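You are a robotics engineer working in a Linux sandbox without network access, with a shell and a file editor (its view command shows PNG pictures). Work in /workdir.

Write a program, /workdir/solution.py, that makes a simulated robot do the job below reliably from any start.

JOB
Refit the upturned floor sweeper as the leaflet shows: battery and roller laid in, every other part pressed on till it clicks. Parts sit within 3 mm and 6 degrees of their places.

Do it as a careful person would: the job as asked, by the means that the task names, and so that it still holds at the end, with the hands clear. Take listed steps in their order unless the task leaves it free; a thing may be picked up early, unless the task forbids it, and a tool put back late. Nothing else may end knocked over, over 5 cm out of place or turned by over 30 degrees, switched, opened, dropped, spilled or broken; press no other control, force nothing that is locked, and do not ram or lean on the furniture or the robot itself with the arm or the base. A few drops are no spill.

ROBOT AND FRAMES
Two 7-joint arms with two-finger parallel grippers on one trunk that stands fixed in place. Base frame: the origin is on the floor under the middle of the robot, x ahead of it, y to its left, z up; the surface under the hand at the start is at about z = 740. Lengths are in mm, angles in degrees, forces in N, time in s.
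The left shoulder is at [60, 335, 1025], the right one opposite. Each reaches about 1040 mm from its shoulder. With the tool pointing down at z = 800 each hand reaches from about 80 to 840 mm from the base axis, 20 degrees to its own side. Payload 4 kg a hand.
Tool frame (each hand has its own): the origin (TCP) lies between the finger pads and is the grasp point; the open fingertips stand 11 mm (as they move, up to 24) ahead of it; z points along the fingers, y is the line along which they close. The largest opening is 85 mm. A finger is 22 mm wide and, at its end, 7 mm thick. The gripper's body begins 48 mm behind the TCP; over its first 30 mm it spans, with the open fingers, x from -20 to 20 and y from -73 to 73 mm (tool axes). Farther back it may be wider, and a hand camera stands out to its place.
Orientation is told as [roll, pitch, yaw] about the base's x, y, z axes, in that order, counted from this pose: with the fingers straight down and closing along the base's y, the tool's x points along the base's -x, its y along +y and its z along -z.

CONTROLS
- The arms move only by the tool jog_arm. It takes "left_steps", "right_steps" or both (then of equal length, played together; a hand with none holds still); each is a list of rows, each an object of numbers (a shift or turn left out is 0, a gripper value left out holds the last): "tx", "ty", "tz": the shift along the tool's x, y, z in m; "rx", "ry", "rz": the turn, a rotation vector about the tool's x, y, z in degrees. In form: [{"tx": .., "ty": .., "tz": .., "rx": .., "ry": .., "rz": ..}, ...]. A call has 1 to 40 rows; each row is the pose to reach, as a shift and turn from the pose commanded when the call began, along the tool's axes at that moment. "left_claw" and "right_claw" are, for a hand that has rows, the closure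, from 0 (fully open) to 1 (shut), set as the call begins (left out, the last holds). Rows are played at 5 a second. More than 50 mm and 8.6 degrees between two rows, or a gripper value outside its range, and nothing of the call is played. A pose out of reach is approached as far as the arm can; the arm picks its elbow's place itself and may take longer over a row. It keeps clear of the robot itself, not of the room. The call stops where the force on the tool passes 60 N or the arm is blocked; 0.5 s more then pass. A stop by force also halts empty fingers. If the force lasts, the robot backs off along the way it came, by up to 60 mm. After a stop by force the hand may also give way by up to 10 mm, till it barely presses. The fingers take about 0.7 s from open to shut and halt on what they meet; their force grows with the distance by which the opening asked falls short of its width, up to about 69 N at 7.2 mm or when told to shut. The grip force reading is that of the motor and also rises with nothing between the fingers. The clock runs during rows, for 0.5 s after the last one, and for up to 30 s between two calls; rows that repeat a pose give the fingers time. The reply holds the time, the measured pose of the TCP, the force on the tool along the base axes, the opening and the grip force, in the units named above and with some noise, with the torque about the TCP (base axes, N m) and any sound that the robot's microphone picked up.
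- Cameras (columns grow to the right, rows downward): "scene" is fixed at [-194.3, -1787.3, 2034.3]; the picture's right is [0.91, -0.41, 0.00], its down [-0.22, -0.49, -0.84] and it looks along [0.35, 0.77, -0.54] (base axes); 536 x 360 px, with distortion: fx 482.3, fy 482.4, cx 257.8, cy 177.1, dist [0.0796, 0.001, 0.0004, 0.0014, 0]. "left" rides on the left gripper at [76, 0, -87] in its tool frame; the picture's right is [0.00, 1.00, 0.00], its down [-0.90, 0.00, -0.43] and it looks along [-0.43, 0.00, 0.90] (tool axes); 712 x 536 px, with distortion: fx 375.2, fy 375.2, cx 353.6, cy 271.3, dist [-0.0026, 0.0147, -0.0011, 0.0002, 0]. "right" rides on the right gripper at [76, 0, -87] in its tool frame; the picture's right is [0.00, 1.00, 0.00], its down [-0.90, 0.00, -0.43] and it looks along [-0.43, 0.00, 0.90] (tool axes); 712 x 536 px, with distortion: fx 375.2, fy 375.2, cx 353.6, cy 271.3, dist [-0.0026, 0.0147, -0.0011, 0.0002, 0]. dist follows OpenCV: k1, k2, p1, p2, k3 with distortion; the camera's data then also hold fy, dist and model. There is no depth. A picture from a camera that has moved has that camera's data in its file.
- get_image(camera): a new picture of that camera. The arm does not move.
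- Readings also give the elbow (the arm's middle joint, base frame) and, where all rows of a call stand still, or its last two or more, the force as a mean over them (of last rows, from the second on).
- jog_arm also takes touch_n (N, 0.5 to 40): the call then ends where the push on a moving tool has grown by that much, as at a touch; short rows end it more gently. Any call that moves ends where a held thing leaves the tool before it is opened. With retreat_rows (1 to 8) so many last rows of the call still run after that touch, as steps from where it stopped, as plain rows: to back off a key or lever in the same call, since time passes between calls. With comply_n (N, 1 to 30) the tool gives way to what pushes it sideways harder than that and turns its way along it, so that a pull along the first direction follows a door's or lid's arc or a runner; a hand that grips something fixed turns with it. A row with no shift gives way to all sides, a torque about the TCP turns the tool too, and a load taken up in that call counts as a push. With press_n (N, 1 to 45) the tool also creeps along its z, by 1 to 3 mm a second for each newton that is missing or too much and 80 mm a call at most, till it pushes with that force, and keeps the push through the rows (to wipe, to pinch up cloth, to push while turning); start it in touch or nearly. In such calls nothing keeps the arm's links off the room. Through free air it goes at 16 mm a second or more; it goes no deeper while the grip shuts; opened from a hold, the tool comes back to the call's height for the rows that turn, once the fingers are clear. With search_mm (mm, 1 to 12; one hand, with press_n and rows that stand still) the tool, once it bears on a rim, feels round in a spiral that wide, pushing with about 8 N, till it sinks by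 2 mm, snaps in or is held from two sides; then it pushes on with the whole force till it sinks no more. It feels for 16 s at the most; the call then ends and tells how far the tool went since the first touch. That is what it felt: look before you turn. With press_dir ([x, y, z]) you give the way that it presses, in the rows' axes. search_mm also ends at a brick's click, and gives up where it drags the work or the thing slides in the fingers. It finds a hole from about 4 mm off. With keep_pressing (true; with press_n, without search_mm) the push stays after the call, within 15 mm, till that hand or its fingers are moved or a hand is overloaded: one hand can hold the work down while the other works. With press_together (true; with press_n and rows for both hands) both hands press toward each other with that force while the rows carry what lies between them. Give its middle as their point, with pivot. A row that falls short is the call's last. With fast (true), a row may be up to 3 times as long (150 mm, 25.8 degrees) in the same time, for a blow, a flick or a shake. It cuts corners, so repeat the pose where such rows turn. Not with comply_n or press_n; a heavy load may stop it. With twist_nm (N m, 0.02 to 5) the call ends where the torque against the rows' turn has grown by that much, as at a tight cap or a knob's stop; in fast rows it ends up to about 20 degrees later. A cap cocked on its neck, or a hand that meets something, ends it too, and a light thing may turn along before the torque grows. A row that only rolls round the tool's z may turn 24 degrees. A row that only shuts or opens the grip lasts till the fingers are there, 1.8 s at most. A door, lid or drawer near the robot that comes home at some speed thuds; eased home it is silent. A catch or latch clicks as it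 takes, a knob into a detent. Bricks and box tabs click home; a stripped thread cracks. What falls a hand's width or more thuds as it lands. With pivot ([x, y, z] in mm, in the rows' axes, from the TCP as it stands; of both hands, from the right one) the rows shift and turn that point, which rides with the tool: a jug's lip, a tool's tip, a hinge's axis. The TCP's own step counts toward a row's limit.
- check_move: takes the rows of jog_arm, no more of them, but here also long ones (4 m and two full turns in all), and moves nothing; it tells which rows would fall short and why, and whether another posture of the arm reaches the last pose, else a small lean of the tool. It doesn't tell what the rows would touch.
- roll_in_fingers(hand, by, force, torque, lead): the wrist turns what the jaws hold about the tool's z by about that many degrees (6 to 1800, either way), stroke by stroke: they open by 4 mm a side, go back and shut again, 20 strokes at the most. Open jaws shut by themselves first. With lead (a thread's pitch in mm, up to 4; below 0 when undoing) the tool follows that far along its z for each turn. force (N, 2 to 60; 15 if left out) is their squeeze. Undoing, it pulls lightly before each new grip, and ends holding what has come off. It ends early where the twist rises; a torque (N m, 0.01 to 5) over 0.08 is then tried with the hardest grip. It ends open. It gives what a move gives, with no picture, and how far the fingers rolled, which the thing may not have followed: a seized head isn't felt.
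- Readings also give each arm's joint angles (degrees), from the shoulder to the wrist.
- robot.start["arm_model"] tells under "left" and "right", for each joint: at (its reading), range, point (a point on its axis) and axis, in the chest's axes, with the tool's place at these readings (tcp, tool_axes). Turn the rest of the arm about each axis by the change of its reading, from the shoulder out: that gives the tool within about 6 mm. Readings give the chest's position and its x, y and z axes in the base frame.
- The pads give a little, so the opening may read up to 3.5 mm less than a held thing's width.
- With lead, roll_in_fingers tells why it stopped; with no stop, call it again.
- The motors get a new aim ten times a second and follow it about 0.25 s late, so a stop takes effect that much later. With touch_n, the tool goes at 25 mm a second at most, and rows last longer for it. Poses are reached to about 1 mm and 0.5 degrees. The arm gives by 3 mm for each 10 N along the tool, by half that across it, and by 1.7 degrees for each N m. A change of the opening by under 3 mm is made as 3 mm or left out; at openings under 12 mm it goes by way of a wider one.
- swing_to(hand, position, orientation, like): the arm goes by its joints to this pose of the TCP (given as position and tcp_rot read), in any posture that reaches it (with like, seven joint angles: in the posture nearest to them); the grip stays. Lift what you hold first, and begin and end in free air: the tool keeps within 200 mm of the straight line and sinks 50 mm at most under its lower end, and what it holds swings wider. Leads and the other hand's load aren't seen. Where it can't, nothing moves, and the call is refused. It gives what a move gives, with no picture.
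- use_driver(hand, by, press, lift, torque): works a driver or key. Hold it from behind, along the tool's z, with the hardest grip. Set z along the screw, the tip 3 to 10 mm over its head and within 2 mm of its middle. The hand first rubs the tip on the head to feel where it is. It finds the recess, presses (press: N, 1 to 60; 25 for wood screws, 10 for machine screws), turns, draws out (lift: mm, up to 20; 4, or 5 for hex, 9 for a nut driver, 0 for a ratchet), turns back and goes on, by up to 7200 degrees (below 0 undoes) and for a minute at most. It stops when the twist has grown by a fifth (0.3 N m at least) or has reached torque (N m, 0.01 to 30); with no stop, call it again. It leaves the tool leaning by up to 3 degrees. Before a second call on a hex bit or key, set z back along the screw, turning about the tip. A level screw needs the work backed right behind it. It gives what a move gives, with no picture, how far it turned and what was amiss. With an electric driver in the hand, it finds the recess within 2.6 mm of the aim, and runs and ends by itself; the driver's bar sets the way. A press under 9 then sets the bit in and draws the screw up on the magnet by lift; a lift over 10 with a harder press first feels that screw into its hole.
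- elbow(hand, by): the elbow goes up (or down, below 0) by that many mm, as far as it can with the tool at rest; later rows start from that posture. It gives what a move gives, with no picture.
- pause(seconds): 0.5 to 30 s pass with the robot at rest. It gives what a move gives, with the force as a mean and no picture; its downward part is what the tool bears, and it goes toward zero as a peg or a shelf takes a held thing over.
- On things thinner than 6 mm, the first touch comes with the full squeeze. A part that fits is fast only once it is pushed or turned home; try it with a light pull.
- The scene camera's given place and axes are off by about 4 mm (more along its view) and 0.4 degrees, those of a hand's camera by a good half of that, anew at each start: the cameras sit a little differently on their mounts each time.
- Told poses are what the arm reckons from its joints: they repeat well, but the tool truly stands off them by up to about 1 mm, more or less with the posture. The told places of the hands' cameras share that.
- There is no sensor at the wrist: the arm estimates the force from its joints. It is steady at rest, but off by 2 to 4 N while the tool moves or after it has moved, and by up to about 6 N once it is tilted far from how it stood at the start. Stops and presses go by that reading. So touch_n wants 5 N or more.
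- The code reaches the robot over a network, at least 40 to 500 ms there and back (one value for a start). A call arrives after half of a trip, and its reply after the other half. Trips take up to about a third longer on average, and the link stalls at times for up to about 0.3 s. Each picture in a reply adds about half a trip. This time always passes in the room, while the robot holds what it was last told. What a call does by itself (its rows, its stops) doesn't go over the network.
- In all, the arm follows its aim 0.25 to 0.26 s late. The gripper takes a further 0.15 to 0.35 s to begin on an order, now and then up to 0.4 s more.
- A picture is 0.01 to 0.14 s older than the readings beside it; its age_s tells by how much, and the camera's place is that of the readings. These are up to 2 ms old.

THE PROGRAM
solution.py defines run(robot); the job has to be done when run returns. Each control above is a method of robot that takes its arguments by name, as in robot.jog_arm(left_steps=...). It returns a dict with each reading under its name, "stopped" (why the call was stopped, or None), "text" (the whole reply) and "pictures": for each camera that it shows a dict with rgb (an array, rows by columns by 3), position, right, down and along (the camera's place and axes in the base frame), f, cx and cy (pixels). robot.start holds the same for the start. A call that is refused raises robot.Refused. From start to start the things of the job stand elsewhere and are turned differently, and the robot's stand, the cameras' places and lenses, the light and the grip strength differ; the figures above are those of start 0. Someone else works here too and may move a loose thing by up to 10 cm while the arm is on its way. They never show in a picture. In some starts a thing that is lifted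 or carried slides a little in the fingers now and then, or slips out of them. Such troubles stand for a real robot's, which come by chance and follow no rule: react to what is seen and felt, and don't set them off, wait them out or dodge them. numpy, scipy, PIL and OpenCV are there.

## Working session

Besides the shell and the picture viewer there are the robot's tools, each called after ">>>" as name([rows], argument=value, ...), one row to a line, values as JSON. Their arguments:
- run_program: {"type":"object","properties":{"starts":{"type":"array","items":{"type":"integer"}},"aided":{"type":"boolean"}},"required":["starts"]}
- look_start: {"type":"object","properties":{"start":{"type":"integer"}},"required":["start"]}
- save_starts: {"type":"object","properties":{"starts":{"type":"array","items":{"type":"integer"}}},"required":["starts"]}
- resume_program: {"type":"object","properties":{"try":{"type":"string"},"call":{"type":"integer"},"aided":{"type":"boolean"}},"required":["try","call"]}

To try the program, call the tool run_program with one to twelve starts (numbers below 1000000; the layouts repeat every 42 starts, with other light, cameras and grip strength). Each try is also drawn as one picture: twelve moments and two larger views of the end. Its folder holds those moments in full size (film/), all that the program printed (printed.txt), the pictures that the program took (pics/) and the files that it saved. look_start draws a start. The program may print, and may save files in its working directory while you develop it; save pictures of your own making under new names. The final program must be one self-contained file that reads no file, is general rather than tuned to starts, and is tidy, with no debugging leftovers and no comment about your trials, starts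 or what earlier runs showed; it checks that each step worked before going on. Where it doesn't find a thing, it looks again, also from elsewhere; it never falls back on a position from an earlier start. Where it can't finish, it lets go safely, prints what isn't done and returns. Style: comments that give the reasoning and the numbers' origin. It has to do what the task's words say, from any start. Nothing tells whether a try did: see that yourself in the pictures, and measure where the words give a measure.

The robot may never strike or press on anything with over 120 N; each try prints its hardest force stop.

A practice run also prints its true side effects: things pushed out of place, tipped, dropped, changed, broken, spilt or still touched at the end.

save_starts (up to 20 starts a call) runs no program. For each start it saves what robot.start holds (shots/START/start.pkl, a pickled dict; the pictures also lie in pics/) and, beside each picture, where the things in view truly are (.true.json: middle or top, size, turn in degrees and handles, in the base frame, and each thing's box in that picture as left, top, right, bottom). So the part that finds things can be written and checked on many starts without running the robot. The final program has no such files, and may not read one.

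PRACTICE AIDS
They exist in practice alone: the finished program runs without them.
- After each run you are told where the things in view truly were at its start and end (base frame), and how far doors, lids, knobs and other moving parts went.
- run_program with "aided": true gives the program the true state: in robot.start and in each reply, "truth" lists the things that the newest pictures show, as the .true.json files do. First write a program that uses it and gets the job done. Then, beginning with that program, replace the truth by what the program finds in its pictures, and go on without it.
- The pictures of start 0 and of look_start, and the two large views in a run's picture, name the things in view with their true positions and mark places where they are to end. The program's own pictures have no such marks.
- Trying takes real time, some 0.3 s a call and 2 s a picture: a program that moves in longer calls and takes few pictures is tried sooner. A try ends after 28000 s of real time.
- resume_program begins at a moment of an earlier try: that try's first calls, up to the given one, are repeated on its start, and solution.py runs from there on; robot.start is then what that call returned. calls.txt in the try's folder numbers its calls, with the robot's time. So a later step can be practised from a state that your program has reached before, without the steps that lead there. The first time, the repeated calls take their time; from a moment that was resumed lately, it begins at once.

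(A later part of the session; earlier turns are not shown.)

```bash
cd /workdir && cat src/p8_job.py
```

```text
# ----------------------------------------------------------------------------
# The job.
# ----------------------------------------------------------------------------
# Where the left hand takes pictures of the table, as x, y and yaw; the right hand mirrors it.
SURVEY = [(610, 300, 15), (560, 450, 90), (560, 130, 90), (520, 60, 180), (540, 150, 270), (540, 330, 180)]
SECOND_SURVEY = [(700, 330, 180), (660, 520, 140), (620, 150, 150), (420, 560, 60), (380, 250, 0), (400, 30, 20)]
SURVEY_HEIGHT = 1040  # the fingers stay above the leaflet, the tallest thing there


def grip_prior(tool, T, width):
    """How firmly a held part is expected to stay as it was gripped: it slides and turns between the pads."""
    axes, pads = tool[:3, :3].T, apply(tool, (fingertip(width) - 5) * Z) - T[:3, 3]
    to_pads = np.block([[axes, axes @ np.cross(pads, np.eye(3))], [np.zeros((3, 3)), axes]])
    return to_pads.T @ stiffness(2, 0.7, 1.5, 2, 3, 2) @ to_pads


class Job:
    def __init__(self, robot):
        self.robot, self.scene = robot, Scene()
        self.arms = [Arm(robot, side) for side in ("left", "right")]

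    # Moving about ---------------------------------------------------------
    def move(self, arm, path, **options):
        """Play a path to its end; False if a touch that was asked for ended it."""
        width, feeling = arm.width, {"touch_n", "press_n"} & set(options)
        arrived = arm.jog(path, **options)
        if not (arrived or feeling or arm.reply["stopped"]) and apart(arm.tool, path[-1])[0] < 30:
            arrived = arm.jog(straight(arm.tool, path[-1], 10) + path[-1:], **options)  # the arm was only late
        if arm.held:
            thing = arm.held
            thing.pose = arm.tool @ arm.hold
            if arm.width < width - 3 or "left the tool" in str(arm.reply["stopped"]):
                arm.held = None
                raise Lost(f"the {thing.part.name} slipped out of the fingers")
        if not (arrived or feeling):
            raise Trouble(f"the {arm.side} arm did not get through: {arm.reply['stopped']}")
        return arrived

    def headroom(self, arm, tools, terrain):
        """How far the hand and what it holds could sink at each pose, keeping a safe distance for travel."""
        ends, rest = hand_cloud(round(arm.width))
        gaps = [clearance(tools, ends, terrain, 12) - 10, clearance(tools, rest, terrain, 20) - 15]
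        if arm.held:
            gaps.append(clearance(tools, np.float32(apply(arm.hold, arm.held.model.points)), terrain, 12) - 10)
        return np.min(gaps, 0)

    def raised(self, arm, tool):
        """The pose, lifted as far as travel needs."""
        return shift(z=-min(0, self.headroom(arm, tool[None], Terrain(self.scene.solids(arm.held)))[0])) @ tool

    def lifted(self, arm, path, terrain):
        """A path raised in one arch over what lies under it. A held part stays low, so that a slip does no harm."""
        tools = np.array([arm.tool] + path)
        floor = tools[:, 2, 3] - self.headroom(arm, tools, terrain)
        if not arm.held:  # the empty hand passes over any part, even one that has been moved
            lowest = (tools[:, 2, :3] @ np.vstack(hand_cloud(round(arm.width))).T).min(1)
            floor = np.maximum(floor, TABLE + 100 - lowest)
        floor = np.minimum(np.maximum.accumulate(floor), np.maximum.accumulate(floor[::-1])[::-1])
        steps_off = abs(np.arange(len(tools)) - np.arange(len(tools))[:, None])
        tools[:, 2, 3] = np.maximum(tools[:, 2, 3], (floor - 25 * (steps_off - 1).clip(0)).max(1))
        return tools

    def travel(self, arm, goal):
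        """Go to the goal by a way that is short and low, and keeps the joints off their limits."""
        if abs(arm.joints[4]) > 135:
            self.untangle(arm)
        terrain = Terrain(self.scene.solids(arm.held))
        tools = min((self.lifted(arm, path, terrain) for path in arm.ways_to(goal)),
                    key=lambda tools: len(tools) / 4 + tools[:, 2, 3].max() / 10 - min(15, arm.posture(tools[1:])[0].min()))
        self.move(arm, straight(arm.tool, tools[0], 25) + list(tools[1:]) + straight(tools[-1], goal, 25) + [goal])

    def untangle(self, arm):
        """Bring an arm whose wrist has flipped over back to its usual posture, high over everything."""
        note("UNTANGLE", arm.joints)  # DEV
        back = unit((arm.shoulder - arm.tool[:3, 3]) * (1, 1, 0)) * (np.linalg.norm(arm.shoulder - arm.tool[:3, 3]) > 650)
        arm.jog(straight(arm.tool, shift(*100 * back + (1100 - arm.tool[2, 3]) * Z) @ arm.tool))
        try:
            arm.swing(self.rest(arm))
        except Trouble:  # a swing that turns the tool less is more easily found
            arm.jog(straight(arm.tool, arm.upright(arm.tool)))
            arm.swing(arm.upright(arm.tool))

    def rest(self, arm):
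        return shift(380, 480 * arm.sign, 1080) @ turn(Z, 90 * arm.sign) @ DOWN

    def parked(self, arm):
        return apart(arm.tool, self.rest(arm))[0] < 30

    def park(self, arm):
        if not self.parked(arm):
            self.travel(arm, self.rest(arm))

    def other(self, arm):
        return self.arms[arm is self.arms[0]]

    def use(self, arm):
        self.park(self.other(arm))

    # Looking --------------------------------------------------------------
    def tour(self, stations):
        """Pictures of the whole table, by one hand after the other."""
        views = []
        for arm in self.arms:
            self.use(arm)
            for x, y, yaw in stations:
                self.travel(arm, shift(x, arm.sign * y, SURVEY_HEIGHT) @ turn(Z, arm.sign * yaw) @ DOWN)
                views.append(arm.look())
        return views

    def survey(self):
        views = [View(self.robot.start["pictures"][arm.side], arm.camera, arm.width) for arm in self.arms]
        for stations in SURVEY, SECOND_SURVEY:
            views += self.tour(stations)
            if self.scene.calibrate(views):
                self.scene.review(views, WHOLE_TABLE, on_sweeper=False)
                if all(thing.pose is not None for thing in self.scene.things):
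                    break
        if self.scene.mat is None:
            raise Trouble("the sweeper was not found")

    def look_around(self, point, start_yaw):
        """Review the table around a point, from three sides."""
        point, views = np.r_[point[:2], TABLE + 40], []
        arm = self.arms[int(point[1] < 0)]
        self.use(arm)
        outward = unit((point - arm.shoulder) * (1, 1, 0))
        for yaw in start_yaw + np.array([0, 120, 240]):
            # 40 mm aside and 190 mm back puts the point in the middle of the picture. Far off, the tool has to lean.
            tools = np.array([self.raised(arm, shift(*point) @ lean(slope * outward - Z) @ turn(-Z, arm.sign * yaw) @ shift(40, 0, -190))
                              for slope in (0, 0.2, -0.2, 0.4, 0.7, 1.1)])
            for tool in tools[arm.posture(tools)[0] > 5][:1]:
                self.travel(arm, tool)
                views.append(arm.look())
        self.scene.review(views, (point - (240, 240, 46), point + (240, 240, 98)), on_sweeper=True)

    def look_for(self, thing):
        """Find a part again: around its last place, all over the table, and on the sweeper."""
        last, thing.pose = thing.pose, None
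        if last is not None:
            self.look_around(last[:3, 3], 40)
        for stations in SURVEY, SECOND_SURVEY:
            if thing.pose is None:
                self.scene.review(self.tour(stations), WHOLE_TABLE, on_sweeper=False)
            if thing.pose is None:
                self.look_around(self.scene.sweeper.pose[:3, 3], 40 + 60 * (stations is SURVEY))
        return thing.pose is not None

    def find_sweeper(self, arm, views):
        """The sweeper has been moved: find it in these pictures, and in one from higher up if need be."""
        scene = self.scene
        for rise in 60, 0:
            held = [(arm.held.model, view.tool @ arm.hold) for view in views if arm.held and view.camera is arm.camera]
            middle = scene.sweeper.pose[:3, 3]
            for rated, T in search(SWEEPER, Evidence(views, SWEEPER.colours, middle - (280, 280, 76), middle + (280, 280, 20), held), held, 0)[:1]:
                note("found sweeper", rated, T)  # DEV
                if rated > SURE + 0.1:
                    scene.sweeper.pose = T
                    return
            if rise:
                self.move(arm, straight(arm.tool, shift(z=rise) @ arm.tool, 20))
                views.append(arm.look())
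        raise Trouble("the sweeper is not where it was")

    def watch(self, arm, thing):
        """Set the other hand's camera to see the thing from the side: one picture hardly tells depth and tilt."""
        helper, model = self.other(arm), thing.model
        middle, hand = apply(thing.pose, model.middle), hand_solid(round(arm.width))
        tools = np.array([shift(*middle) @ turn(Z, bearing) @ turn(Y, slant) @ DOWN @ turn(Z, yaw) @ shift(55, 0, -210)
                          for slant in (25, 40, 55) for bearing in range(0, 360, 20) for yaw in range(0, 360, 45)])
        margin, roll = helper.posture(tools)
        wrists = tools[:, :3, 3] - helper.hand * tools[:, :3, 2] - apply(arm.tool, -arm.hand * Z)
        index = np.flatnonzero((margin > 15) & (helper.sign * wrists[:, 1] > 180))
        index = index[self.headroom(helper, tools[index], Terrain(self.scene.solids())) > 10]
        own_sight, points = middle - (arm.tool @ arm.camera.mount)[:3, 3], apply(thing.pose, model.patches[::5])
        worth = {}
        for k in index:
            eye = (tools[k] @ helper.camera.mount)[:3, 3]
            shown = 1 - hand.hides(apply(inv(arm.tool), points), apply(inv(arm.tool), eye), 1.5).mean()
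            # Past 55 degrees from above, the marks on the sweeper's floor get too flat to measure.
            # A sight along the line on which the fingers close shows best how far the part has slid between them.
            worth[k] = (shown + np.sin(np.radians(angle(middle - eye, own_sight))) - abs(angle(eye - middle, Z) - 50) / 50
                        + 0.8 * min(abs(unit(middle - eye) @ arm.tool[:3, 1]), 0.6)
                        + min(margin[k], 35) / 100 - abs(roll[k] - helper.roll) / 1000)
        for k in sorted(worth, key=worth.get, reverse=True):
            if hand.distance(apply(inv(arm.tool) @ tools[k], np.vstack(hand_cloud(OPENING)))).min() > 50:
                self.travel(helper, tools[k])
                return

    def look_at_sweeper(self, arm):
        """This hand's picture, the other's if that is not parked, and the sweeper's pose in them (None if it had moved)."""
        views, helper = [arm.look()], self.other(arm)
        if not self.parked(helper):
            views.append(helper.look())
            views[1].hands.append((hand_solid(round(arm.width)), arm.tool))
        sweeper = self.scene.refit_sweeper(views)
        if sweeper is None:
            self.find_sweeper(arm, views)
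        return views, sweeper

    # Handling a part ------------------------------------------------------
    def pick(self, thing, seat):
        """Take the part on the first leg of its way to the seat. Returns the arm and that leg's goal."""
        scene, part = self.scene, thing.part
        terrain = Terrain(scene.solids(thing))
        arm, grip, width, goal = route(part, thing.pose, scene.sweeper.pose @ seat, scene.spots(thing), self.arms, terrain, thing.failed)
        note("route", part.name, arm.side, width, thing.pose @ grip @ DOWN, goal)  # DEV
        self.use(arm)
        self.travel(arm, self.raised(arm, shift(z=15) @ thing.pose @ grip @ shift(z=-35)))
        if not scene.refit(thing, [arm.look()], [thing.pose]):
            raise Trouble(f"the {part.name} lies otherwise than planned")
        tool = thing.pose @ grip
        opening = max(min(OPENING, width + 2 * gap) for gap in (GAP, 7, 10)
                      if gap == GAP or room(tool[None], width + 2 * gap, terrain)[0] >= 0)
        before = tool @ shift(z=-30)
        self.move(arm, straight(arm.tool, before, 15) + [before] * 3, width=opening)
        self.move(arm, straight(arm.tool, tool, 5) + [tool], touch_n=10)
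        thing.failed.append((grip, width))
        if apart(arm.tool, tool)[0] > 3:
            raise Lost(f"the fingers met something on their way to the {part.name}")
        self.move(arm, [arm.tool], width=0)
        if not -4.5 < arm.width - width < 2.5:  # the pads give by up to 3.5 mm
            self.move(arm, [arm.tool], width=opening)
            raise Lost(f"the fingers did not close on the {part.name} as planned")
        thing.failed.pop()
        arm.held, arm.hold, thing.presses = thing, inv(grip), 0
        arm.sounds.clear()
        return arm, goal

    def let_go(self, arm):
        """Open the fingers a little and draw them back."""
        arm.held = None
        self.move(arm, [arm.tool], width=min(OPENING, arm.width + 2 * GAP + 1))
        self.withdraw(arm)

    def withdraw(self, arm):
        """Draw the empty fingers back, and open them fully."""
        back = arm.tool @ shift(z=-35)
        if not arm.jog(straight(arm.tool, back, 12)):  # after a push, the first rows only take that push off
            self.move(arm, straight(arm.tool, back, 12))
        up = shift(z=20) @ arm.tool
        self.move(arm, straight(arm.tool, up, 12) + [up] * 3, width=OPENING)

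    def refit_held(self, arm, views):
        """Measure how the part sits in the fingers. It may have slid or swung between the pads."""
        model, expected = arm.held.model, arm.tool @ arm.hold
        pads = arm.tool @ shift(z=fingertip(arm.width) - 5)
        slides = [np.eye(4), shift(4), shift(-4), shift(z=4), shift(z=9), turn(Y, 8), turn(Y, -8), turn(Y, 18), turn(Y, -18)]
        starts = [pads @ slide @ inv(pads) @ expected for slide in slides]
        fits = [fit(model, T, views, grip_prior(arm.tool, T, arm.width), reaches=reaches)
                for T, reaches in [(expected, FINE)] + [(T, WIDE) for T in starts]]
        supports = np.array([edge_support(model, T, views)[0] for T in fits])
        T = fits[np.argmax(supports > supports.max() - 0.02)]  # among equals, the one that has slid least
        if model is ROLLER:  # only its end blocks show its roll, so a change has to explain 20 px more of their edges
            fits = [fit(model, other, views, grip_prior(arm.tool, other, arm.width), FINE) for other in arm.held.part.lookalikes(T)]
            T = max([T] + fits, key=lambda other: merit(model, other, views, []) + 20 * (other is T))
            T = nearest_twin(model, T, expected)
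        note("held", supports[0], supports.max(), offset(arm.hold, inv(arm.tool) @ T) * (1, 1, 1, 57.3, 57.3, 57.3))  # DEV
        record("held", name=arm.held.part.name, expected=expected, T=T, views=views, width=arm.width)  # DEV
        if supports.max() < SURE - 0.08:
            raise Lost(f"the {arm.held.part.name} does not sit in the fingers as thought")
        arm.hold, arm.held.pose = inv(arm.tool) @ T, T

    def handiest(self, arm, goals):
        """Of these poses of the held part and their twins, the one that the arm reaches best."""
        goals = np.vstack([goal @ arm.held.part.twins for goal in goals])
        tools = goals @ inv(arm.hold)
        costs = strain(tools, arm.width, [arm], Terrain(self.scene.solids(arm.held)))[0].clip(0, 100)
        way = np.linalg.norm(tools[:, :3, 3] - arm.tool[:3, 3], axis=1) / 300 + abs(arm.posture(tools)[1] - arm.roll) / 200
        return goals[(costs + way).argmin()]

    def set_down(self, arm, goals):
        """Set the held part down on the mat, in one of these poses."""
        goal = self.handiest(arm, goals)
        self.travel(arm, self.raised(arm, shift(z=10) @ goal @ inv(arm.hold)))
        self.lower(arm, shift(z=-4) @ goal)
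        self.let_go(arm)

    def line_up(self, arm, place):
        """Bring the held part just over a place in the sweeper's frame. Returns that place's pose, as last seen."""
        scene, thing = self.scene, arm.held
        over = shift(z=4 - apply(place, thing.model.corners)[:, 2].min()) @ place
        for _ in range(5):
            if apart(thing.pose, scene.sweeper.pose @ over)[0] > 25:
                self.use(arm)
                self.travel(arm, self.raised(arm, shift(z=6) @ scene.sweeper.pose @ over @ inv(arm.hold)))
            if self.parked(self.other(arm)):
                self.watch(arm, thing)
            views, sweeper = self.look_at_sweeper(arm)
            if sweeper is None:
                continue
            self.refit_held(arm, views)
            record("goal", goal=sweeper @ place)  # DEV
            error = offset(thing.pose, sweeper @ over)
            note("error", error * (1, 1, 1, 57.3, 57.3, 57.3))  # DEV
            tool = sweeper @ over @ inv(arm.hold)
            self.move(arm, straight(arm.tool, tool, 5) + [tool])
            if np.linalg.norm(error[:2]) < 2.5 and np.linalg.norm(error[3:]) < 0.04:
                break
        else:
            raise Trouble(f"the {thing.part.name} could not be lined up")
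        for _ in range(4):  # the joints stick, so that a move ends up to 1 mm off
            miss = offset(thing.pose, sweeper @ over)[:3] * (1, 1, 0)
            note("miss", miss)  # DEV
            if np.linalg.norm(miss) < 0.6:
                break
            self.move(arm, [shift(*0.6 * miss) @ arm.tool] * 2)
        return sweeper @ place

    def lower(self, arm, goal):
        """Lower the held part straight down to its goal. Returns how far over it the part has stopped."""
        end = shift(z=goal[2, 3] - arm.held.pose[2, 3]) @ arm.tool
        self.move(arm, straight(arm.tool, end, 3) + [end], touch_n=8)
        note("down", offset(arm.held.pose, goal)[:3])  # DEV
        return arm.held.pose[2, 3] - goal[2, 3]

    def press(self, arm, force, further=0, **options):
        """Push straight down, then ease off: the arm is a spring, and would go on pushing."""
        self.move(arm, [arm.tool] * 8, press_n=force, press_dir=-Z, **options)
        if further and "snap" not in arm.sounds:
            arm.jog([shift(z=-further) @ arm.tool] * 4)
        self.move(arm, [arm.tool] * 5, press_n=4, press_dir=-Z)

    def corner_in(self, arm, seat):
        """Start the roller in its trough, which leaves its end blocks only 0.5 mm all round and has no chamfer.

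        Tipped both ways, it enters with one corner and 1.3 mm more to spare. That corner is pushed
        against the end wall, then the whole edge against the side wall, and the walls guide the rest.
        """
        corner = np.array([-79, -14, -8])
        level = shift(*seat[:3, 3]) @ turn(Z, heading(seat[:3, 0])) @ shift(z=16)  # its blocks' feet level with the rim
        path = [arm.tool]
        for x, y, z, pitch, roll in ((1.3, 1.3, 3, 2.5, 8), (1.3, 1.3, -2.3, 2.5, 8), (-1.3, 1.3, -2.3, 2.5, 8), (-1.3, 1.3, -2.3, 0, 8),
                                     (-0.5, -1.3, -2.3, 0, 8), (-0.5, -1.3, -2.8, 0, 0), (0, 0, -2.8, 0, 0)):
            tipped = level @ shift(*corner + (x, y, z)) @ turn(Y, -pitch) @ turn(X, roll) @ shift(*-corner) @ inv(level)
            tool = tipped @ shift(*(level - seat)[:3, 3]) @ seat @ inv(arm.hold)
            path += between(path[-1], tool, wrap(spin(tool) - spin(path[-1])), 3)[:-1] + [tool] * 3
        self.move(arm, path[1:])

    def lay_in(self, arm, seat, drop):
        """Put the held part into its seat and let go. Pressed in the grip, it would slide or roll between the pads."""
        thing, sweeper = arm.held, self.scene.sweeper
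        place = inv(sweeper.pose) @ self.handiest(arm, [sweeper.pose @ shift(z=drop) @ seat])
        inside = max(3.5, thing.model.peg / 2)  # a catch holds a part up by under 3.3 mm, a rim by 4 or more
        for attempt in range(3):
            goal = self.line_up(arm, place)
            above = arm.tool
            if thing.model is ROLLER:
                self.corner_in(arm, shift(z=-drop) @ goal)
            if self.lower(arm, goal) > inside and attempt and thing.model is not ROLLER:
                self.press(arm, 10, search_mm=4)
                note("searched", offset(thing.pose, goal)[:3])  # DEV
            if thing.pose[2, 3] - goal[2, 3] < inside:
                break
            for _ in range(2):  # the first move only takes the push off
                self.move(arm, straight(arm.tool, shift(*(above - arm.tool)[2, 3] * Z) @ arm.tool, 5))
        else:
            raise Trouble(f"the {thing.part.name} did not go in")
        self.let_go(arm)
        self.inspect(arm, thing, shift(z=-drop) @ place)

    def press_home(self, thing, seat):
        """Press a part that stands in its seat with the shut fingertips."""
        scene = self.scene
        tops = apply(scene.sweeper.pose @ seat, thing.part.twins[:2, :3, :3] @ thing.part.push)
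        tools = np.array([shift(*top + 10 * Z) @ lean(slope * unit(top * (1, 1, 0)) - Z) @ turn(Z, yaw) @ shift(z=-fingertip(0))
                          for top in tops for slope in (0, 0.2, 0.4) for yaw in range(0, 360, 30)])
        ways = [[np.dot(apart(arm.tool, tool), (1 / 500, 1 / 300)) for tool in tools] for arm in self.arms]
        costs = strain(tools, 0, self.arms, Terrain(scene.solids())) + ways
        if not np.isfinite(costs.min()):
            raise Trouble(f"no hand reaches the {thing.part.name} to press it")
        which, index = np.unravel_index(costs.argmin(), costs.shape)
        arm, tool = self.arms[which], inv(scene.sweeper.pose) @ tools[index]
        self.use(arm)
        self.travel(arm, self.raised(arm, shift(z=20) @ tools[index]))
        if self.look_at_sweeper(arm)[1] is None:
            raise Lost("the sweeper has been moved")
        tool = scene.sweeper.pose @ tool
        self.move(arm, straight(arm.tool, tool, 5) + [tool], width=0)
        arm.sounds.clear()
        if self.move(arm, straight(arm.tool, shift(z=-18) @ arm.tool, 3), touch_n=8):
            raise Lost(f"the fingertips did not meet the {thing.part.name}")
        # 45 N is the most that press_n gives; 7 mm further add about 9 N for a stiff catch.
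        self.press(arm, 45, further=7)
        thing.presses += 1
        self.withdraw(arm)
        if "snap" not in arm.sounds:
            self.watch(arm, thing)
        self.inspect(arm, thing, seat)

    def inspect(self, arm, thing, seat):
        """Measure a part that has just been let go over its seat. A click tells that it is level and right down."""
        thing.clicked |= "snap" in arm.sounds
        views, sweeper = self.look_at_sweeper(arm)
        self.park(self.other(arm))
        if sweeper is None:
            raise Lost("the sweeper has been moved")
        self.scene.refit(thing, views, [sweeper @ seat] + [thing.pose] * (not thing.clicked))
        record("inspect", name=thing.part.name, expected=sweeper @ seat, T=thing.pose, views=views, width=arm.width)  # DEV
        thing.pose = self.scene.sweeper.pose @ inv(sweeper) @ thing.pose

    def advance(self, thing, seat):
        """One leg of a part's way: pick it up, then set it down turned or put it into its seat."""
        arm, goal = self.pick(thing, seat)
        drop = (inv(self.scene.sweeper.pose) @ goal - seat)[:3, 3]
        if np.linalg.norm(drop) < 20:
            self.lay_in(arm, seat, drop[2])
        else:
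            self.set_down(arm, [goal])

    def free_hands(self):
        """After a mishap: set a part that is still held down on the mat, and draw the fingers back."""
        for arm in self.arms:
            if arm.held:
                self.use(arm)
                self.set_down(arm, placings(arm.held.model, [arm.held.pose[2, :3]], self.scene.spots(arm.held)))
            elif arm.width < OPENING - 2:
                self.let_go(arm)

    def fit_in(self, thing):
        """Bring one part into its seat, starting over whenever something goes wrong."""
        scene, part = self.scene, thing.part
        lost = thing.pose is None
        for _ in range(12):
            try:
                self.free_hands()
                if lost and not self.look_for(thing):
                    break
                lost = False
                seat = min(scene.free_seats(part), key=lambda seat: apart(scene.sweeper.pose @ seat, thing.pose)[0])
                error = part.error(thing.pose, scene.sweeper.pose @ seat)
                note("state", part.name, error, thing.clicked)  # DEV
                # A catch holds its part a little high and askew, but a turn stays once it has clicked.
                stands_in = (error < ((3, 6, 12, 3.5) if part.push else (2.5, 2.5, 5, 5))).all()
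                if thing.clicked or (stands_in and (not part.push or thing.presses == 3)):
                    thing.seat = seat
                    if part.push and not thing.clicked:
                        print(f"Not sure: the {part.name} is in its place, but was not heard to click.")
                    elif max(error[:2]) > 3 or max(error[2:]) > 6:
                        print(f"Not sure: the {part.name} has clicked, but seems to sit askew.")
                    return
                if stands_in:
                    self.press_home(thing, seat)
                else:
                    self.advance(thing, seat)
            except Trouble as trouble:
                note("TROUBLE", trouble)  # DEV
                lost = lost or isinstance(trouble, Lost) or any(arm.held for arm in self.arms)
        raise Trouble(f"the {part.name} " + ("was not found" if thing.pose is None else "would not go into its place"))

    def give_up(self):
        """Leave everything at rest and the hands clear, as far as they still move."""
        with suppress(Trouble):
            self.free_hands()
        for arm in self.arms:
            with suppress(Trouble):
                if arm.held:  # with no way to a free spot, it is set down where it is
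                    self.lower(arm, shift(z=TABLE - arm.held.pose[2, 3]) @ arm.held.pose)
                    self.let_go(arm)
                self.park(arm)

    def run(self):
        try:
            self.survey()
            for thing in self.scene.parts:
                self.fit_in(thing)
            for arm in self.arms:
                self.park(arm)
        except Trouble as trouble:
            self.give_up()
            left = [thing.part.name for thing in self.scene.parts if thing.seat is None]
            print(f"Not done: {trouble}. Still to be fitted: {', '.join(left) or 'nothing'}.")


def run(robot):
    robot = Logged(robot)  # DEV
    Job(robot).run()
```

```bash
cd /workdir && cat src/p6_grips.py src/p7_scene.py
```

```text
# ----------------------------------------------------------------------------
# Grips: where the fingers can take a part, and where the hand then has room.
# ----------------------------------------------------------------------------
GAP = 4.0  # between pad and part while the fingers go in or out


def cloud(pieces, spacing):
    """The corners of convex pieces, and points on their edges about `spacing` apart."""
    corners, between_corners = [], []
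    for hull in map(ConvexHull, pieces):
        corners.append(hull.points[hull.vertices])
        for triangle in hull.points[hull.simplices]:
            between_corners += [along_edge(a, b, spacing / 2)[0] for a, b in zip(triangle, np.roll(triangle, 1, 0))]
    points = np.vstack(corners + between_corners)
    return np.float32(points[np.unique(np.round(points / spacing), axis=0, return_index=True)[1]])


@functools.cache
def hand_cloud(width):
    """Points on the fingers' ends, and on the rest of the hand."""
    pieces = finger_pieces(width)
    return cloud(pieces[:2] + pieces[5:7], 5), cloud(pieces[2:5] + pieces[7:] + HAND_PIECES, 16)


def clearance(poses, points, terrain, radius):
    """For each pose, the least height of the points over the terrain around them."""
    poses = np.float32(poses)
    world = (poses[:, :3, :3].reshape(-1, 3) @ points.T).reshape(len(poses), 3, len(points)) + poses[:, :3, 3:]
    return (world[:, 2] - terrain.under(world.swapaxes(1, 2), radius)).min(1)


def room(tools, width, terrain):
    """How far the hand could sink at each pose, less 1 mm for the fingers' ends and 6 for the rest."""
    ends, rest = hand_cloud(round(width))
    spare = clearance(tools, ends, terrain, 2) - 1
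    free = spare >= 0
    spare[free] = np.minimum(spare[free], clearance(tools[free], rest, terrain, 12) - 6)
    return spare


@dataclass(eq=False)
class Part:
    """A kind of part: its seats in the sweeper's frame, and how it can be handled."""

    name: str
    model: Model
    seats: list
    pinches: list            # middle, closing direction and width of pairs of opposite faces; a cost, if it is a poor pair
    rests: list              # directions that can point up when it stands on the bare mat
    push: tuple = None       # where fingertips can press it home, if it is of the kind that clicks
    drops: tuple = (0,)      # heights over its seat from which it may slide in, where the fingers can't follow
    twins: list = None       # turns that make no difference in its seat; by default the model's
    mixups: list = ()        # moves to poses that a picture hardly tells from the true one

    def __post_init__(self):
        self.twins = np.array(self.twins or self.model.twins)

    def lookalikes(self, T):
        if self.model is ROLLER:  # it rests on one of its twelve flats, or between two chocks on a corner
            T = T @ turn(X, -heading(T[2, 2:0:-1]))
        return [T @ move for move in self.mixups]

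    def error(self, T, seat):
        """How far the part at T is off a seat: sideways, upward, in tilt and in yaw."""
        T = min((inv(seat) @ T @ twin for twin in self.twins), key=lambda T: apart(T, np.eye(4))[1])
        return np.array([np.linalg.norm(T[:2, 3]), T[2, 3], angle(T[:3, 2], Z), abs(heading(T[:3, 0])) * (self.model is not CASTOR)])

    def grips(self):
        """The tool's poses in the part's frame, with the width and the cost of each."""
        surface = np.vstack([self.model.points, self.model.patches, self.model.corners])
        plane = np.array([(x, 0, z) for x in np.arange(-45, 45, 1.5) for z in np.arange(-45, 45, 1.5)])
        grips = []
        for middle, axis, width, *poor in self.pinches:
            frame = shift(*middle) @ swing(Y, axis)
            touched = [plane[abs(self.model.distance(apply(frame, plane + side * width / 2 * Y))) < 0.3] for side in (1, -1)]
            for slant in range(0, 360, 15):
                x, y, z = apply(inv(frame @ turn(Y, slant)), surface).T
                contacts = [apply(turn(Y, -slant), points) for points in touched]
                weight = apply(inv(frame @ turn(Y, slant)), self.model.middle)
                ranked = []
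                for aside, depth in itertools.product((0, -7, 7), (-4, -2, 0, 1.5, 3, 4.5, 7, 10, 13, 17, 22)):
                    # A finger is 22 wide, up to 13 thick and 38 long; behind it the links spread out.
                    in_way = (abs(x - aside) < 12) & (abs(y) > width / 2 + 0.6) & (abs(y) < width / 2 + GAP + 14) & (z < depth + 1)
                    pads = [c[(abs(c[:, 0] - aside) < 10) & (c[:, 2] < depth - 0.5) & (c[:, 2] > depth - 35)] for c in contacts]
                    area = 1.5 ** 2 * min(map(len, pads))
                    if area > 12 and not (in_way | (abs(x - aside) < 24) & (z < depth - 40)).any():
                        lever = np.linalg.norm(np.vstack(pads).mean(0) - weight)
                        ranked.append((150 / area + lever / 20 + abs(aside) / 10 + sum(poor), aside, depth))
                for cost, aside, depth in ranked:
                    # A shallower grip is only worth keeping if no other one is as shallow and better.
                    if all(other[0] >= cost for other in ranked if other[1] == aside and other[2] < depth):
                        grips += [(frame @ turn(Y, slant) @ shift(aside, 0, depth - fingertip(width)) @ flip, width, cost)
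                                  for flip in turns(2)]
        return tuple(map(np.array, zip(*grips)))

    def holds(self, T, arms, terrain):
        """For the part at T: the cost of each grip, by arm, twin and grip. It is infinite where it can't be."""
        grips, widths, _ = self.grips
        tools = ((T @ self.twins)[:, None] @ grips).reshape(-1, 4, 4)
        costs = np.full((len(arms), len(tools)), np.inf)
        for width in set(widths):
            index = np.flatnonzero((np.tile(widths, len(self.twins)) == width) & (tools[:, 2, 2] < -0.45))
            costs[:, index] = strain(tools[index], width, arms, terrain)
        return costs.reshape(len(arms), len(self.twins), -1)


def strain(tools, width, arms, terrain):
    """What it costs each arm to stand at each tool pose: lean, lack of room, joints near limits, reaching across."""
    spare = room(tools, width + 2 * GAP, terrain)
    free = np.flatnonzero(spare >= 0)
    spare = np.minimum(spare[free], room(tools[free], width, terrain))
    costs = np.full((len(arms), len(tools)), np.inf)
    for row, arm in zip(costs, arms):
        margin, roll = arm.posture(tools[free])
        cost = (6 * (1 + tools[free, 2, 2]) + 2 * abs(tools[free, 2, 1]) + 1 / (1 + spare.clip(0))
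                + (20 - margin).clip(0) / 5 + (roll / 200) ** 2 + (-arm.sign * tools[free, 1, 3]).clip(0) / 100)
        row[free] = np.where((margin > 2) & (spare >= 0), cost, np.inf)
    return costs


def flip(height):
    return shift(z=2 * height) @ turn(X, 180)


FLATS, CORNERS = ([turn(X, first + 30 * k)[:3, 2] for k in range(6)] for first in (0, 15))  # round the roller
PARTS = [  # in the leaflet's order
    Part("battery", BATTERY, [shift(0, 60, -42)],
         [((0, 0, 31), Y, 8), ((0, 0, 31), X, 30), ((0, 0, 13), Y, 38), ((0, 0, 13), X, 72), ((0, 0, 17.75), Z, 35.5)],
         [Z, Y, X], drops=(0, 8, 16)),
    Part("battery cover", COVER, [shift(0, 60, 0)],
         [((0, 0, 8), Y, 11.4), ((0, 0, 8), X, 38), ((0, 0, 1.5), Y, 50), ((0, 0, -3), Y, 38)], [Z], (0, 0, 12.8)),
    Part("roller", ROLLER, [shift(0, -14, -8)],
         [((x, 0, 0), axis, 33.4) for axis in FLATS for x in (0, -30, 30)] + [((0, 0, 0), axis, 33.4, 4) for axis in CORNERS], FLATS,
         drops=(11,), twins=turns(2, X), mixups=turns(24, X)[:12]),
    Part("roller guard", GUARD, [shift(0, -14, 0)],
         [((0, 0, 4.5), Y, 57), ((35, 0, 4.5), Y, 57), ((0, 23.5, 4.5), Y, 10)], [Z],
         (55, 23.5, 9), mixups=[flip(4.5)]),
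    Part("drive unit", DRIVE, [shift(side * 113, 0, -35) for side in (1, -1)],
         [((0, 0, 46), X, 20), ((0, 0, 20), X, 42), ((0, 0, 30.5), Z, 61), ((0, 0, 37), Y, 55.4)],
         [Z, Y, X], (0, 0, 61)),
    Part("ball castor", CASTOR, [shift(0, 121, 0)], [((0, 0, 5.75), Y, 34)], [unit((1, 0, 1))], (0, 0, 24),
         mixups=[shift(z=6) @ turn(axis, 14) @ shift(z=-6) for axis in (X, Y, -X, -Y)]),
    Part("side brush", BRUSH, [shift(side * 90, 88, 0) for side in (1, -1)], [((0, 0, 6), X, 25.4)], [], (0, 0, 12)),
]


PICK = 8.0  # the cost of one more pick, on the scale of the costs of grips and postures


def placings(model, ups, spots):
    """Poses of a model on the mat: at each spot, with each of these directions up, in twelve yaws."""
    poses = [shift(*spot) @ turn(Z, yaw) @ swing(up, Z) @ shift(*-model.middle)
             for spot in spots for up in ups for yaw in range(0, 360, 30)]
    return [shift(z=TABLE - apply(T, model.corners)[:, 2].min()) @ T for T in poses]


def route(part, start, seat, spots, arms, terrain, failed=()):
    """The first leg of the cheapest way from a pose to the seat: the arm, its grip and width, the part's goal.

    Where no grip suits both ends, the part is set down on the mat in between, turned as needed.
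    Grips like those that have failed cost more.
    """
    grips, widths, quality = part.grips
    for grip, width in failed:
        alike = (grips[:, :3, 2] @ (part.twins @ grip)[:, :3, 2].T).max(1) > 0.99
        quality = quality + 3 * (alike & (widths == width))

    def holds(T):
        return part.holds(T, arms, terrain)

    first = holds(start)
    goals = [shift(z=drop) @ seat for drop in part.drops]
    arrivals = np.array([holds(goal).min(1) + drop / 4 for goal, drop in zip(goals, part.drops)])
    if (first.min(1) + quality + arrivals).min() > 2 * PICK:
        lying = placings(part.model, part.rests, spots)
        if lying:
            there = np.array([holds(T).min(1) + (apart(start, T)[0] + apart(T, seat)[0]) / 600 for T in lying])
            onward = arrivals.min(0)
            for _ in range(3):
                through = there + (there + quality + onward).min((1, 2), keepdims=True) + PICK
                onward = np.minimum(onward, through.min(0))
            goals, arrivals = goals + lying, np.vstack([arrivals, through])
    total = first.min(1) + quality + arrivals
    if not np.isfinite(total.min()):
        raise Trouble("no grip leads to its seat")
    goal, arm, grip = np.unravel_index(total.argmin(), total.shape)
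    return arms[arm], part.twins[first[arm, :, grip].argmin()] @ grips[grip], widths[grip], goals[goal]


# ----------------------------------------------------------------------------
# What is known of the things on the table.
# ----------------------------------------------------------------------------
class Lost(Trouble):
    """A part is not where it was thought to be."""


@dataclass(eq=False)
class Thing:
    model: Model
    part: Part = None                           # for the things that are to be fitted
    pose: np.ndarray = None                     # where it was last known to be
    seat: np.ndarray = None                     # its place in the sweeper's frame, once it is fitted
    presses: int = 0                            # how often it has been pressed in its seat
    clicked: bool = False                       # whether it was heard to snap home
    failed: list = field(default_factory=list)  # grips that did not work on it


WHOLE_TABLE = (260, -750, TABLE - 6), (1100, 750, TABLE + 90)
WIDE = (14, 11) + ROUGH  # search reaches for close pictures, where a millimetre is about 3 px


def chevron(T, views):
    """Which way the V of the roller's blades points: above 0 if, on top, it is toward the roller's +y."""
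    total = 0.0
    for view in views:
        points = ROLLER.patches[abs(ROLLER.patches[:, 0]) < 62]
        facing = (unit(points * (0, 1, 1)) * unit(apply(inv(T), view.frame[:3, 3]) - points)).sum(1) > 0.55
        points = points[facing & view.sees(apply(T, points))]
        if len(points):
            along, around = (sum(k * sample(view.rgb, view.pixels(apply(T, points + k * step))).sum(1) for k in (1, -1))
                             for step in (X, unit(np.cross(points, X))))
            total += np.sign(points[:, 0]) @ (along * around)
    return total


class Scene:
    def __init__(self):
        self.sweeper = Thing(SWEEPER)
        self.parts = [Thing(part.model, part) for part in PARTS for _ in part.seats]
        self.things = [self.sweeper, Thing(BOARD), Thing(BOARD), Thing(LEAFLET)] + self.parts
        self.mat = None

    def solids(self, *without):
        """Everything whose place is known, as (model, pose) pairs."""
        return [(thing.model, thing.pose if thing.seat is None else self.sweeper.pose @ thing.seat)
                for thing in self.things if thing not in without and thing.pose is not None]

    def free_seats(self, part):
        return [seat for seat in part.seats if not any(seat is thing.seat for thing in self.parts)]

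    def calibrate(self, views):
        """Find the sweeper, and take each camera's errors and colour cast from it. True if that worked."""
        cameras = {view.camera for view in views}
        for camera in cameras:
            camera.balance(views)
        for _ in range(2):  # calibrated cameras tell its front from its back more surely
            found = search(SWEEPER, Evidence(views, SWEEPER.colours, *WHOLE_TABLE), [], 0)
            if not found:
                return False
            T = levelled(SWEEPER, calibrate(SWEEPER, found[0][1], views, stiffness(30, 30, 0.5, 0.2, 0.2, 10)))
            for camera in cameras:
                camera.balance(views, apply(T, SWEEPER.patches[SWEEPER.patch_normals[:, 2] > 0.9]))
        self.sweeper.pose, self.mat = T, Evidence(views, ["mat"], *WHOLE_TABLE, [(SWEEPER, T)]).patch()
        return edge_support(SWEEPER, T, closest_views(views, T[:3, 3], []))[0] > 0.6

    def best_fit(self, thing, poses, views, close=False):
        """A thing's best pose near the given ones and their lookalikes, and its rating."""
        model, known = thing.model, self.solids(thing)
        # A thing at rest is seldom much higher or lower than thought, in its middle or at its rim.
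        height = 0.05 if thing.clicked else 1.0
        prior = stiffness(5, 5, height, *[80 * height / model.radius] * 2, 5)
        starts = list(poses)
        if thing.part and not thing.clicked:
            starts += [other for T in poses for other in thing.part.lookalikes(T)]
        if close:  # in a close picture, a fit only finds edges within about 4 mm
            steps = [np.r_[5 * side, 0, 0, 0] for side in (X, -X, Y, -Y)] + [np.r_[0, 0, 0, 0.12 * k * Z] for k in (-2, -1, 1, 2)]
            starts += [nudged(T, step) for T in poses for step in steps]
        fits = [fit(model, T, views, prior, reaches=WIDE if close else ROUGH, blockers=known) for T in starts]
        T = max(fits + poses[:1] * (not close), key=lambda T: merit(model, T, views, known))
        return rating(model, T, views, known), T if thing.part else levelled(model, T)

    def confirmed(self, thing, views):
        """Whether a thing is still in its place, as far as the pictures show that place."""
        model = thing.model
        middle = apply(thing.pose, model.middle * (model is not SWEEPER)) + 5 * Z
        views = [view for view in closest_views(views, middle, self.solids(thing)) if np.linalg.norm(view.frame[:3, 3] - middle) < 420]
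        if len(views) < 2:
            return True
        rated, T = self.best_fit(thing, [thing.pose], views)
        if rated > SURE:
            thing.pose = T
        return rated > SURE

    def review(self, views, box, on_sweeper):
        """Search a box for all that is missing or has moved, on top of the sweeper too if so told.

        Grey parts and doubtful finds come last, when the rest is known and no longer distracts.
        """
        missing = [thing for model in (SWEEPER, BOARD, LEAFLET, GUARD, ROLLER, BRUSH, BATTERY, DRIVE, COVER, CASTOR)
                   for thing in self.things if thing.model is model and thing.seat is None
                   and (thing.pose is None or not self.confirmed(thing, views))]
        for thing in missing:
            if thing.part:
                thing.pose = None
        for least in SURE + 0.12, SURE:
            for thing in list(missing):
                model, loose = thing.model, thing.part is not None
                known = self.solids() if loose else [] if model is SWEEPER else self.solids(*missing, *self.parts)
                masked = [solid for solid in known if solid[0] is not BOARD and not (solid[0] is SWEEPER and on_sweeper)]
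                hints = [self.sweeper.pose @ seat for seat in self.free_seats(thing.part)] if loose and on_sweeper else []
                found = search(model, Evidence(views, model.colours, *box, masked), known, 0.15 * loose, hints)
                note("found", thing.part and thing.part.name, *[x for pair in found[:2] for x in pair])  # DEV
                found = [T for rated, T in found if rated > (least if loose else SURE)]
                if not found:
                    continue
                missing.remove(thing)
                if loose:
                    close = closest_views(views, apply(found[0], model.middle) + 5 * Z, known)
                    T = self.best_fit(thing, found[:1], close)[1]
                    thing.pose = T @ turn(Z, 180 * (model is ROLLER and chevron(T, close) < 0))
                else:  # a sliver of something else can rate well, but explains little
                    thing.pose = max(found, key=lambda T: merit(model, T, views, known))

    def refit(self, thing, views, guesses):
        """Measure a part in close pictures. True if it lies as the first guess has it."""
        before = guesses[0]
        rated, T = self.best_fit(thing, guesses, views, close=True)
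        note("refit", thing.part.name, rated, T, apart(before, T))  # DEV
        if rated < SURE - 0.05:
            raise Lost(f"the {thing.part.name} is not where it was")
        thing.pose = nearest_twin(thing.model, T, before)
        return np.all(np.less(apart(before, thing.pose), (12, 12)))

    def refit_sweeper(self, views):
        """The sweeper's pose as the first picture has it, the arm's own small errors included; None if it has moved.

        The other picture is shifted to agree, so that the two measure a part against the sweeper.
        """
        blockers, poses = self.solids(self.sweeper), []
        for view in list(views):
            T = fit(SWEEPER, self.sweeper.pose, [view], stiffness(10, 10, 1.5, 0.5, 0.5, 5), reaches=WIDE, blockers=blockers)
            support = edge_support(SWEEPER, T, [view], blockers)[0]
            note("sweeper", support, T, apart(self.sweeper.pose, T))  # DEV
            if support > SURE:
                poses.append(T)
                view.move(poses[0] @ inv(T))
                self.sweeper.pose = levelled(SWEEPER, poses[0])
            elif poses:
                views.remove(view)
            else:
                return None
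        return poses[0]

    def spots(self, thing):
        """Free places on the mat to set a part down: three on either side, roomy and easy to reach."""
        points, bare = self.mat
        terrain, spots = Terrain(self.solids(thing)), []
        cleared = cv2.distanceTransform(np.uint8(terrain.height == TABLE), cv2.DIST_L2, 3)
        free = np.minimum(bare, cleared[tuple((points[:, :2] - terrain.CORNER).astype(int).T)]) - thing.model.radius
        for side in (1, -1) * 3:
            worth = free.clip(None, 70) - np.linalg.norm(points[:, :2] - (540, 400 * side), axis=1) / 8
            best = np.where(free > 10, worth, -np.inf).argmax()
            if free[best] > 10:
                spots.append(points[best])
                free[np.linalg.norm(points - points[best], axis=1) < 100] = 0
        return spots
```

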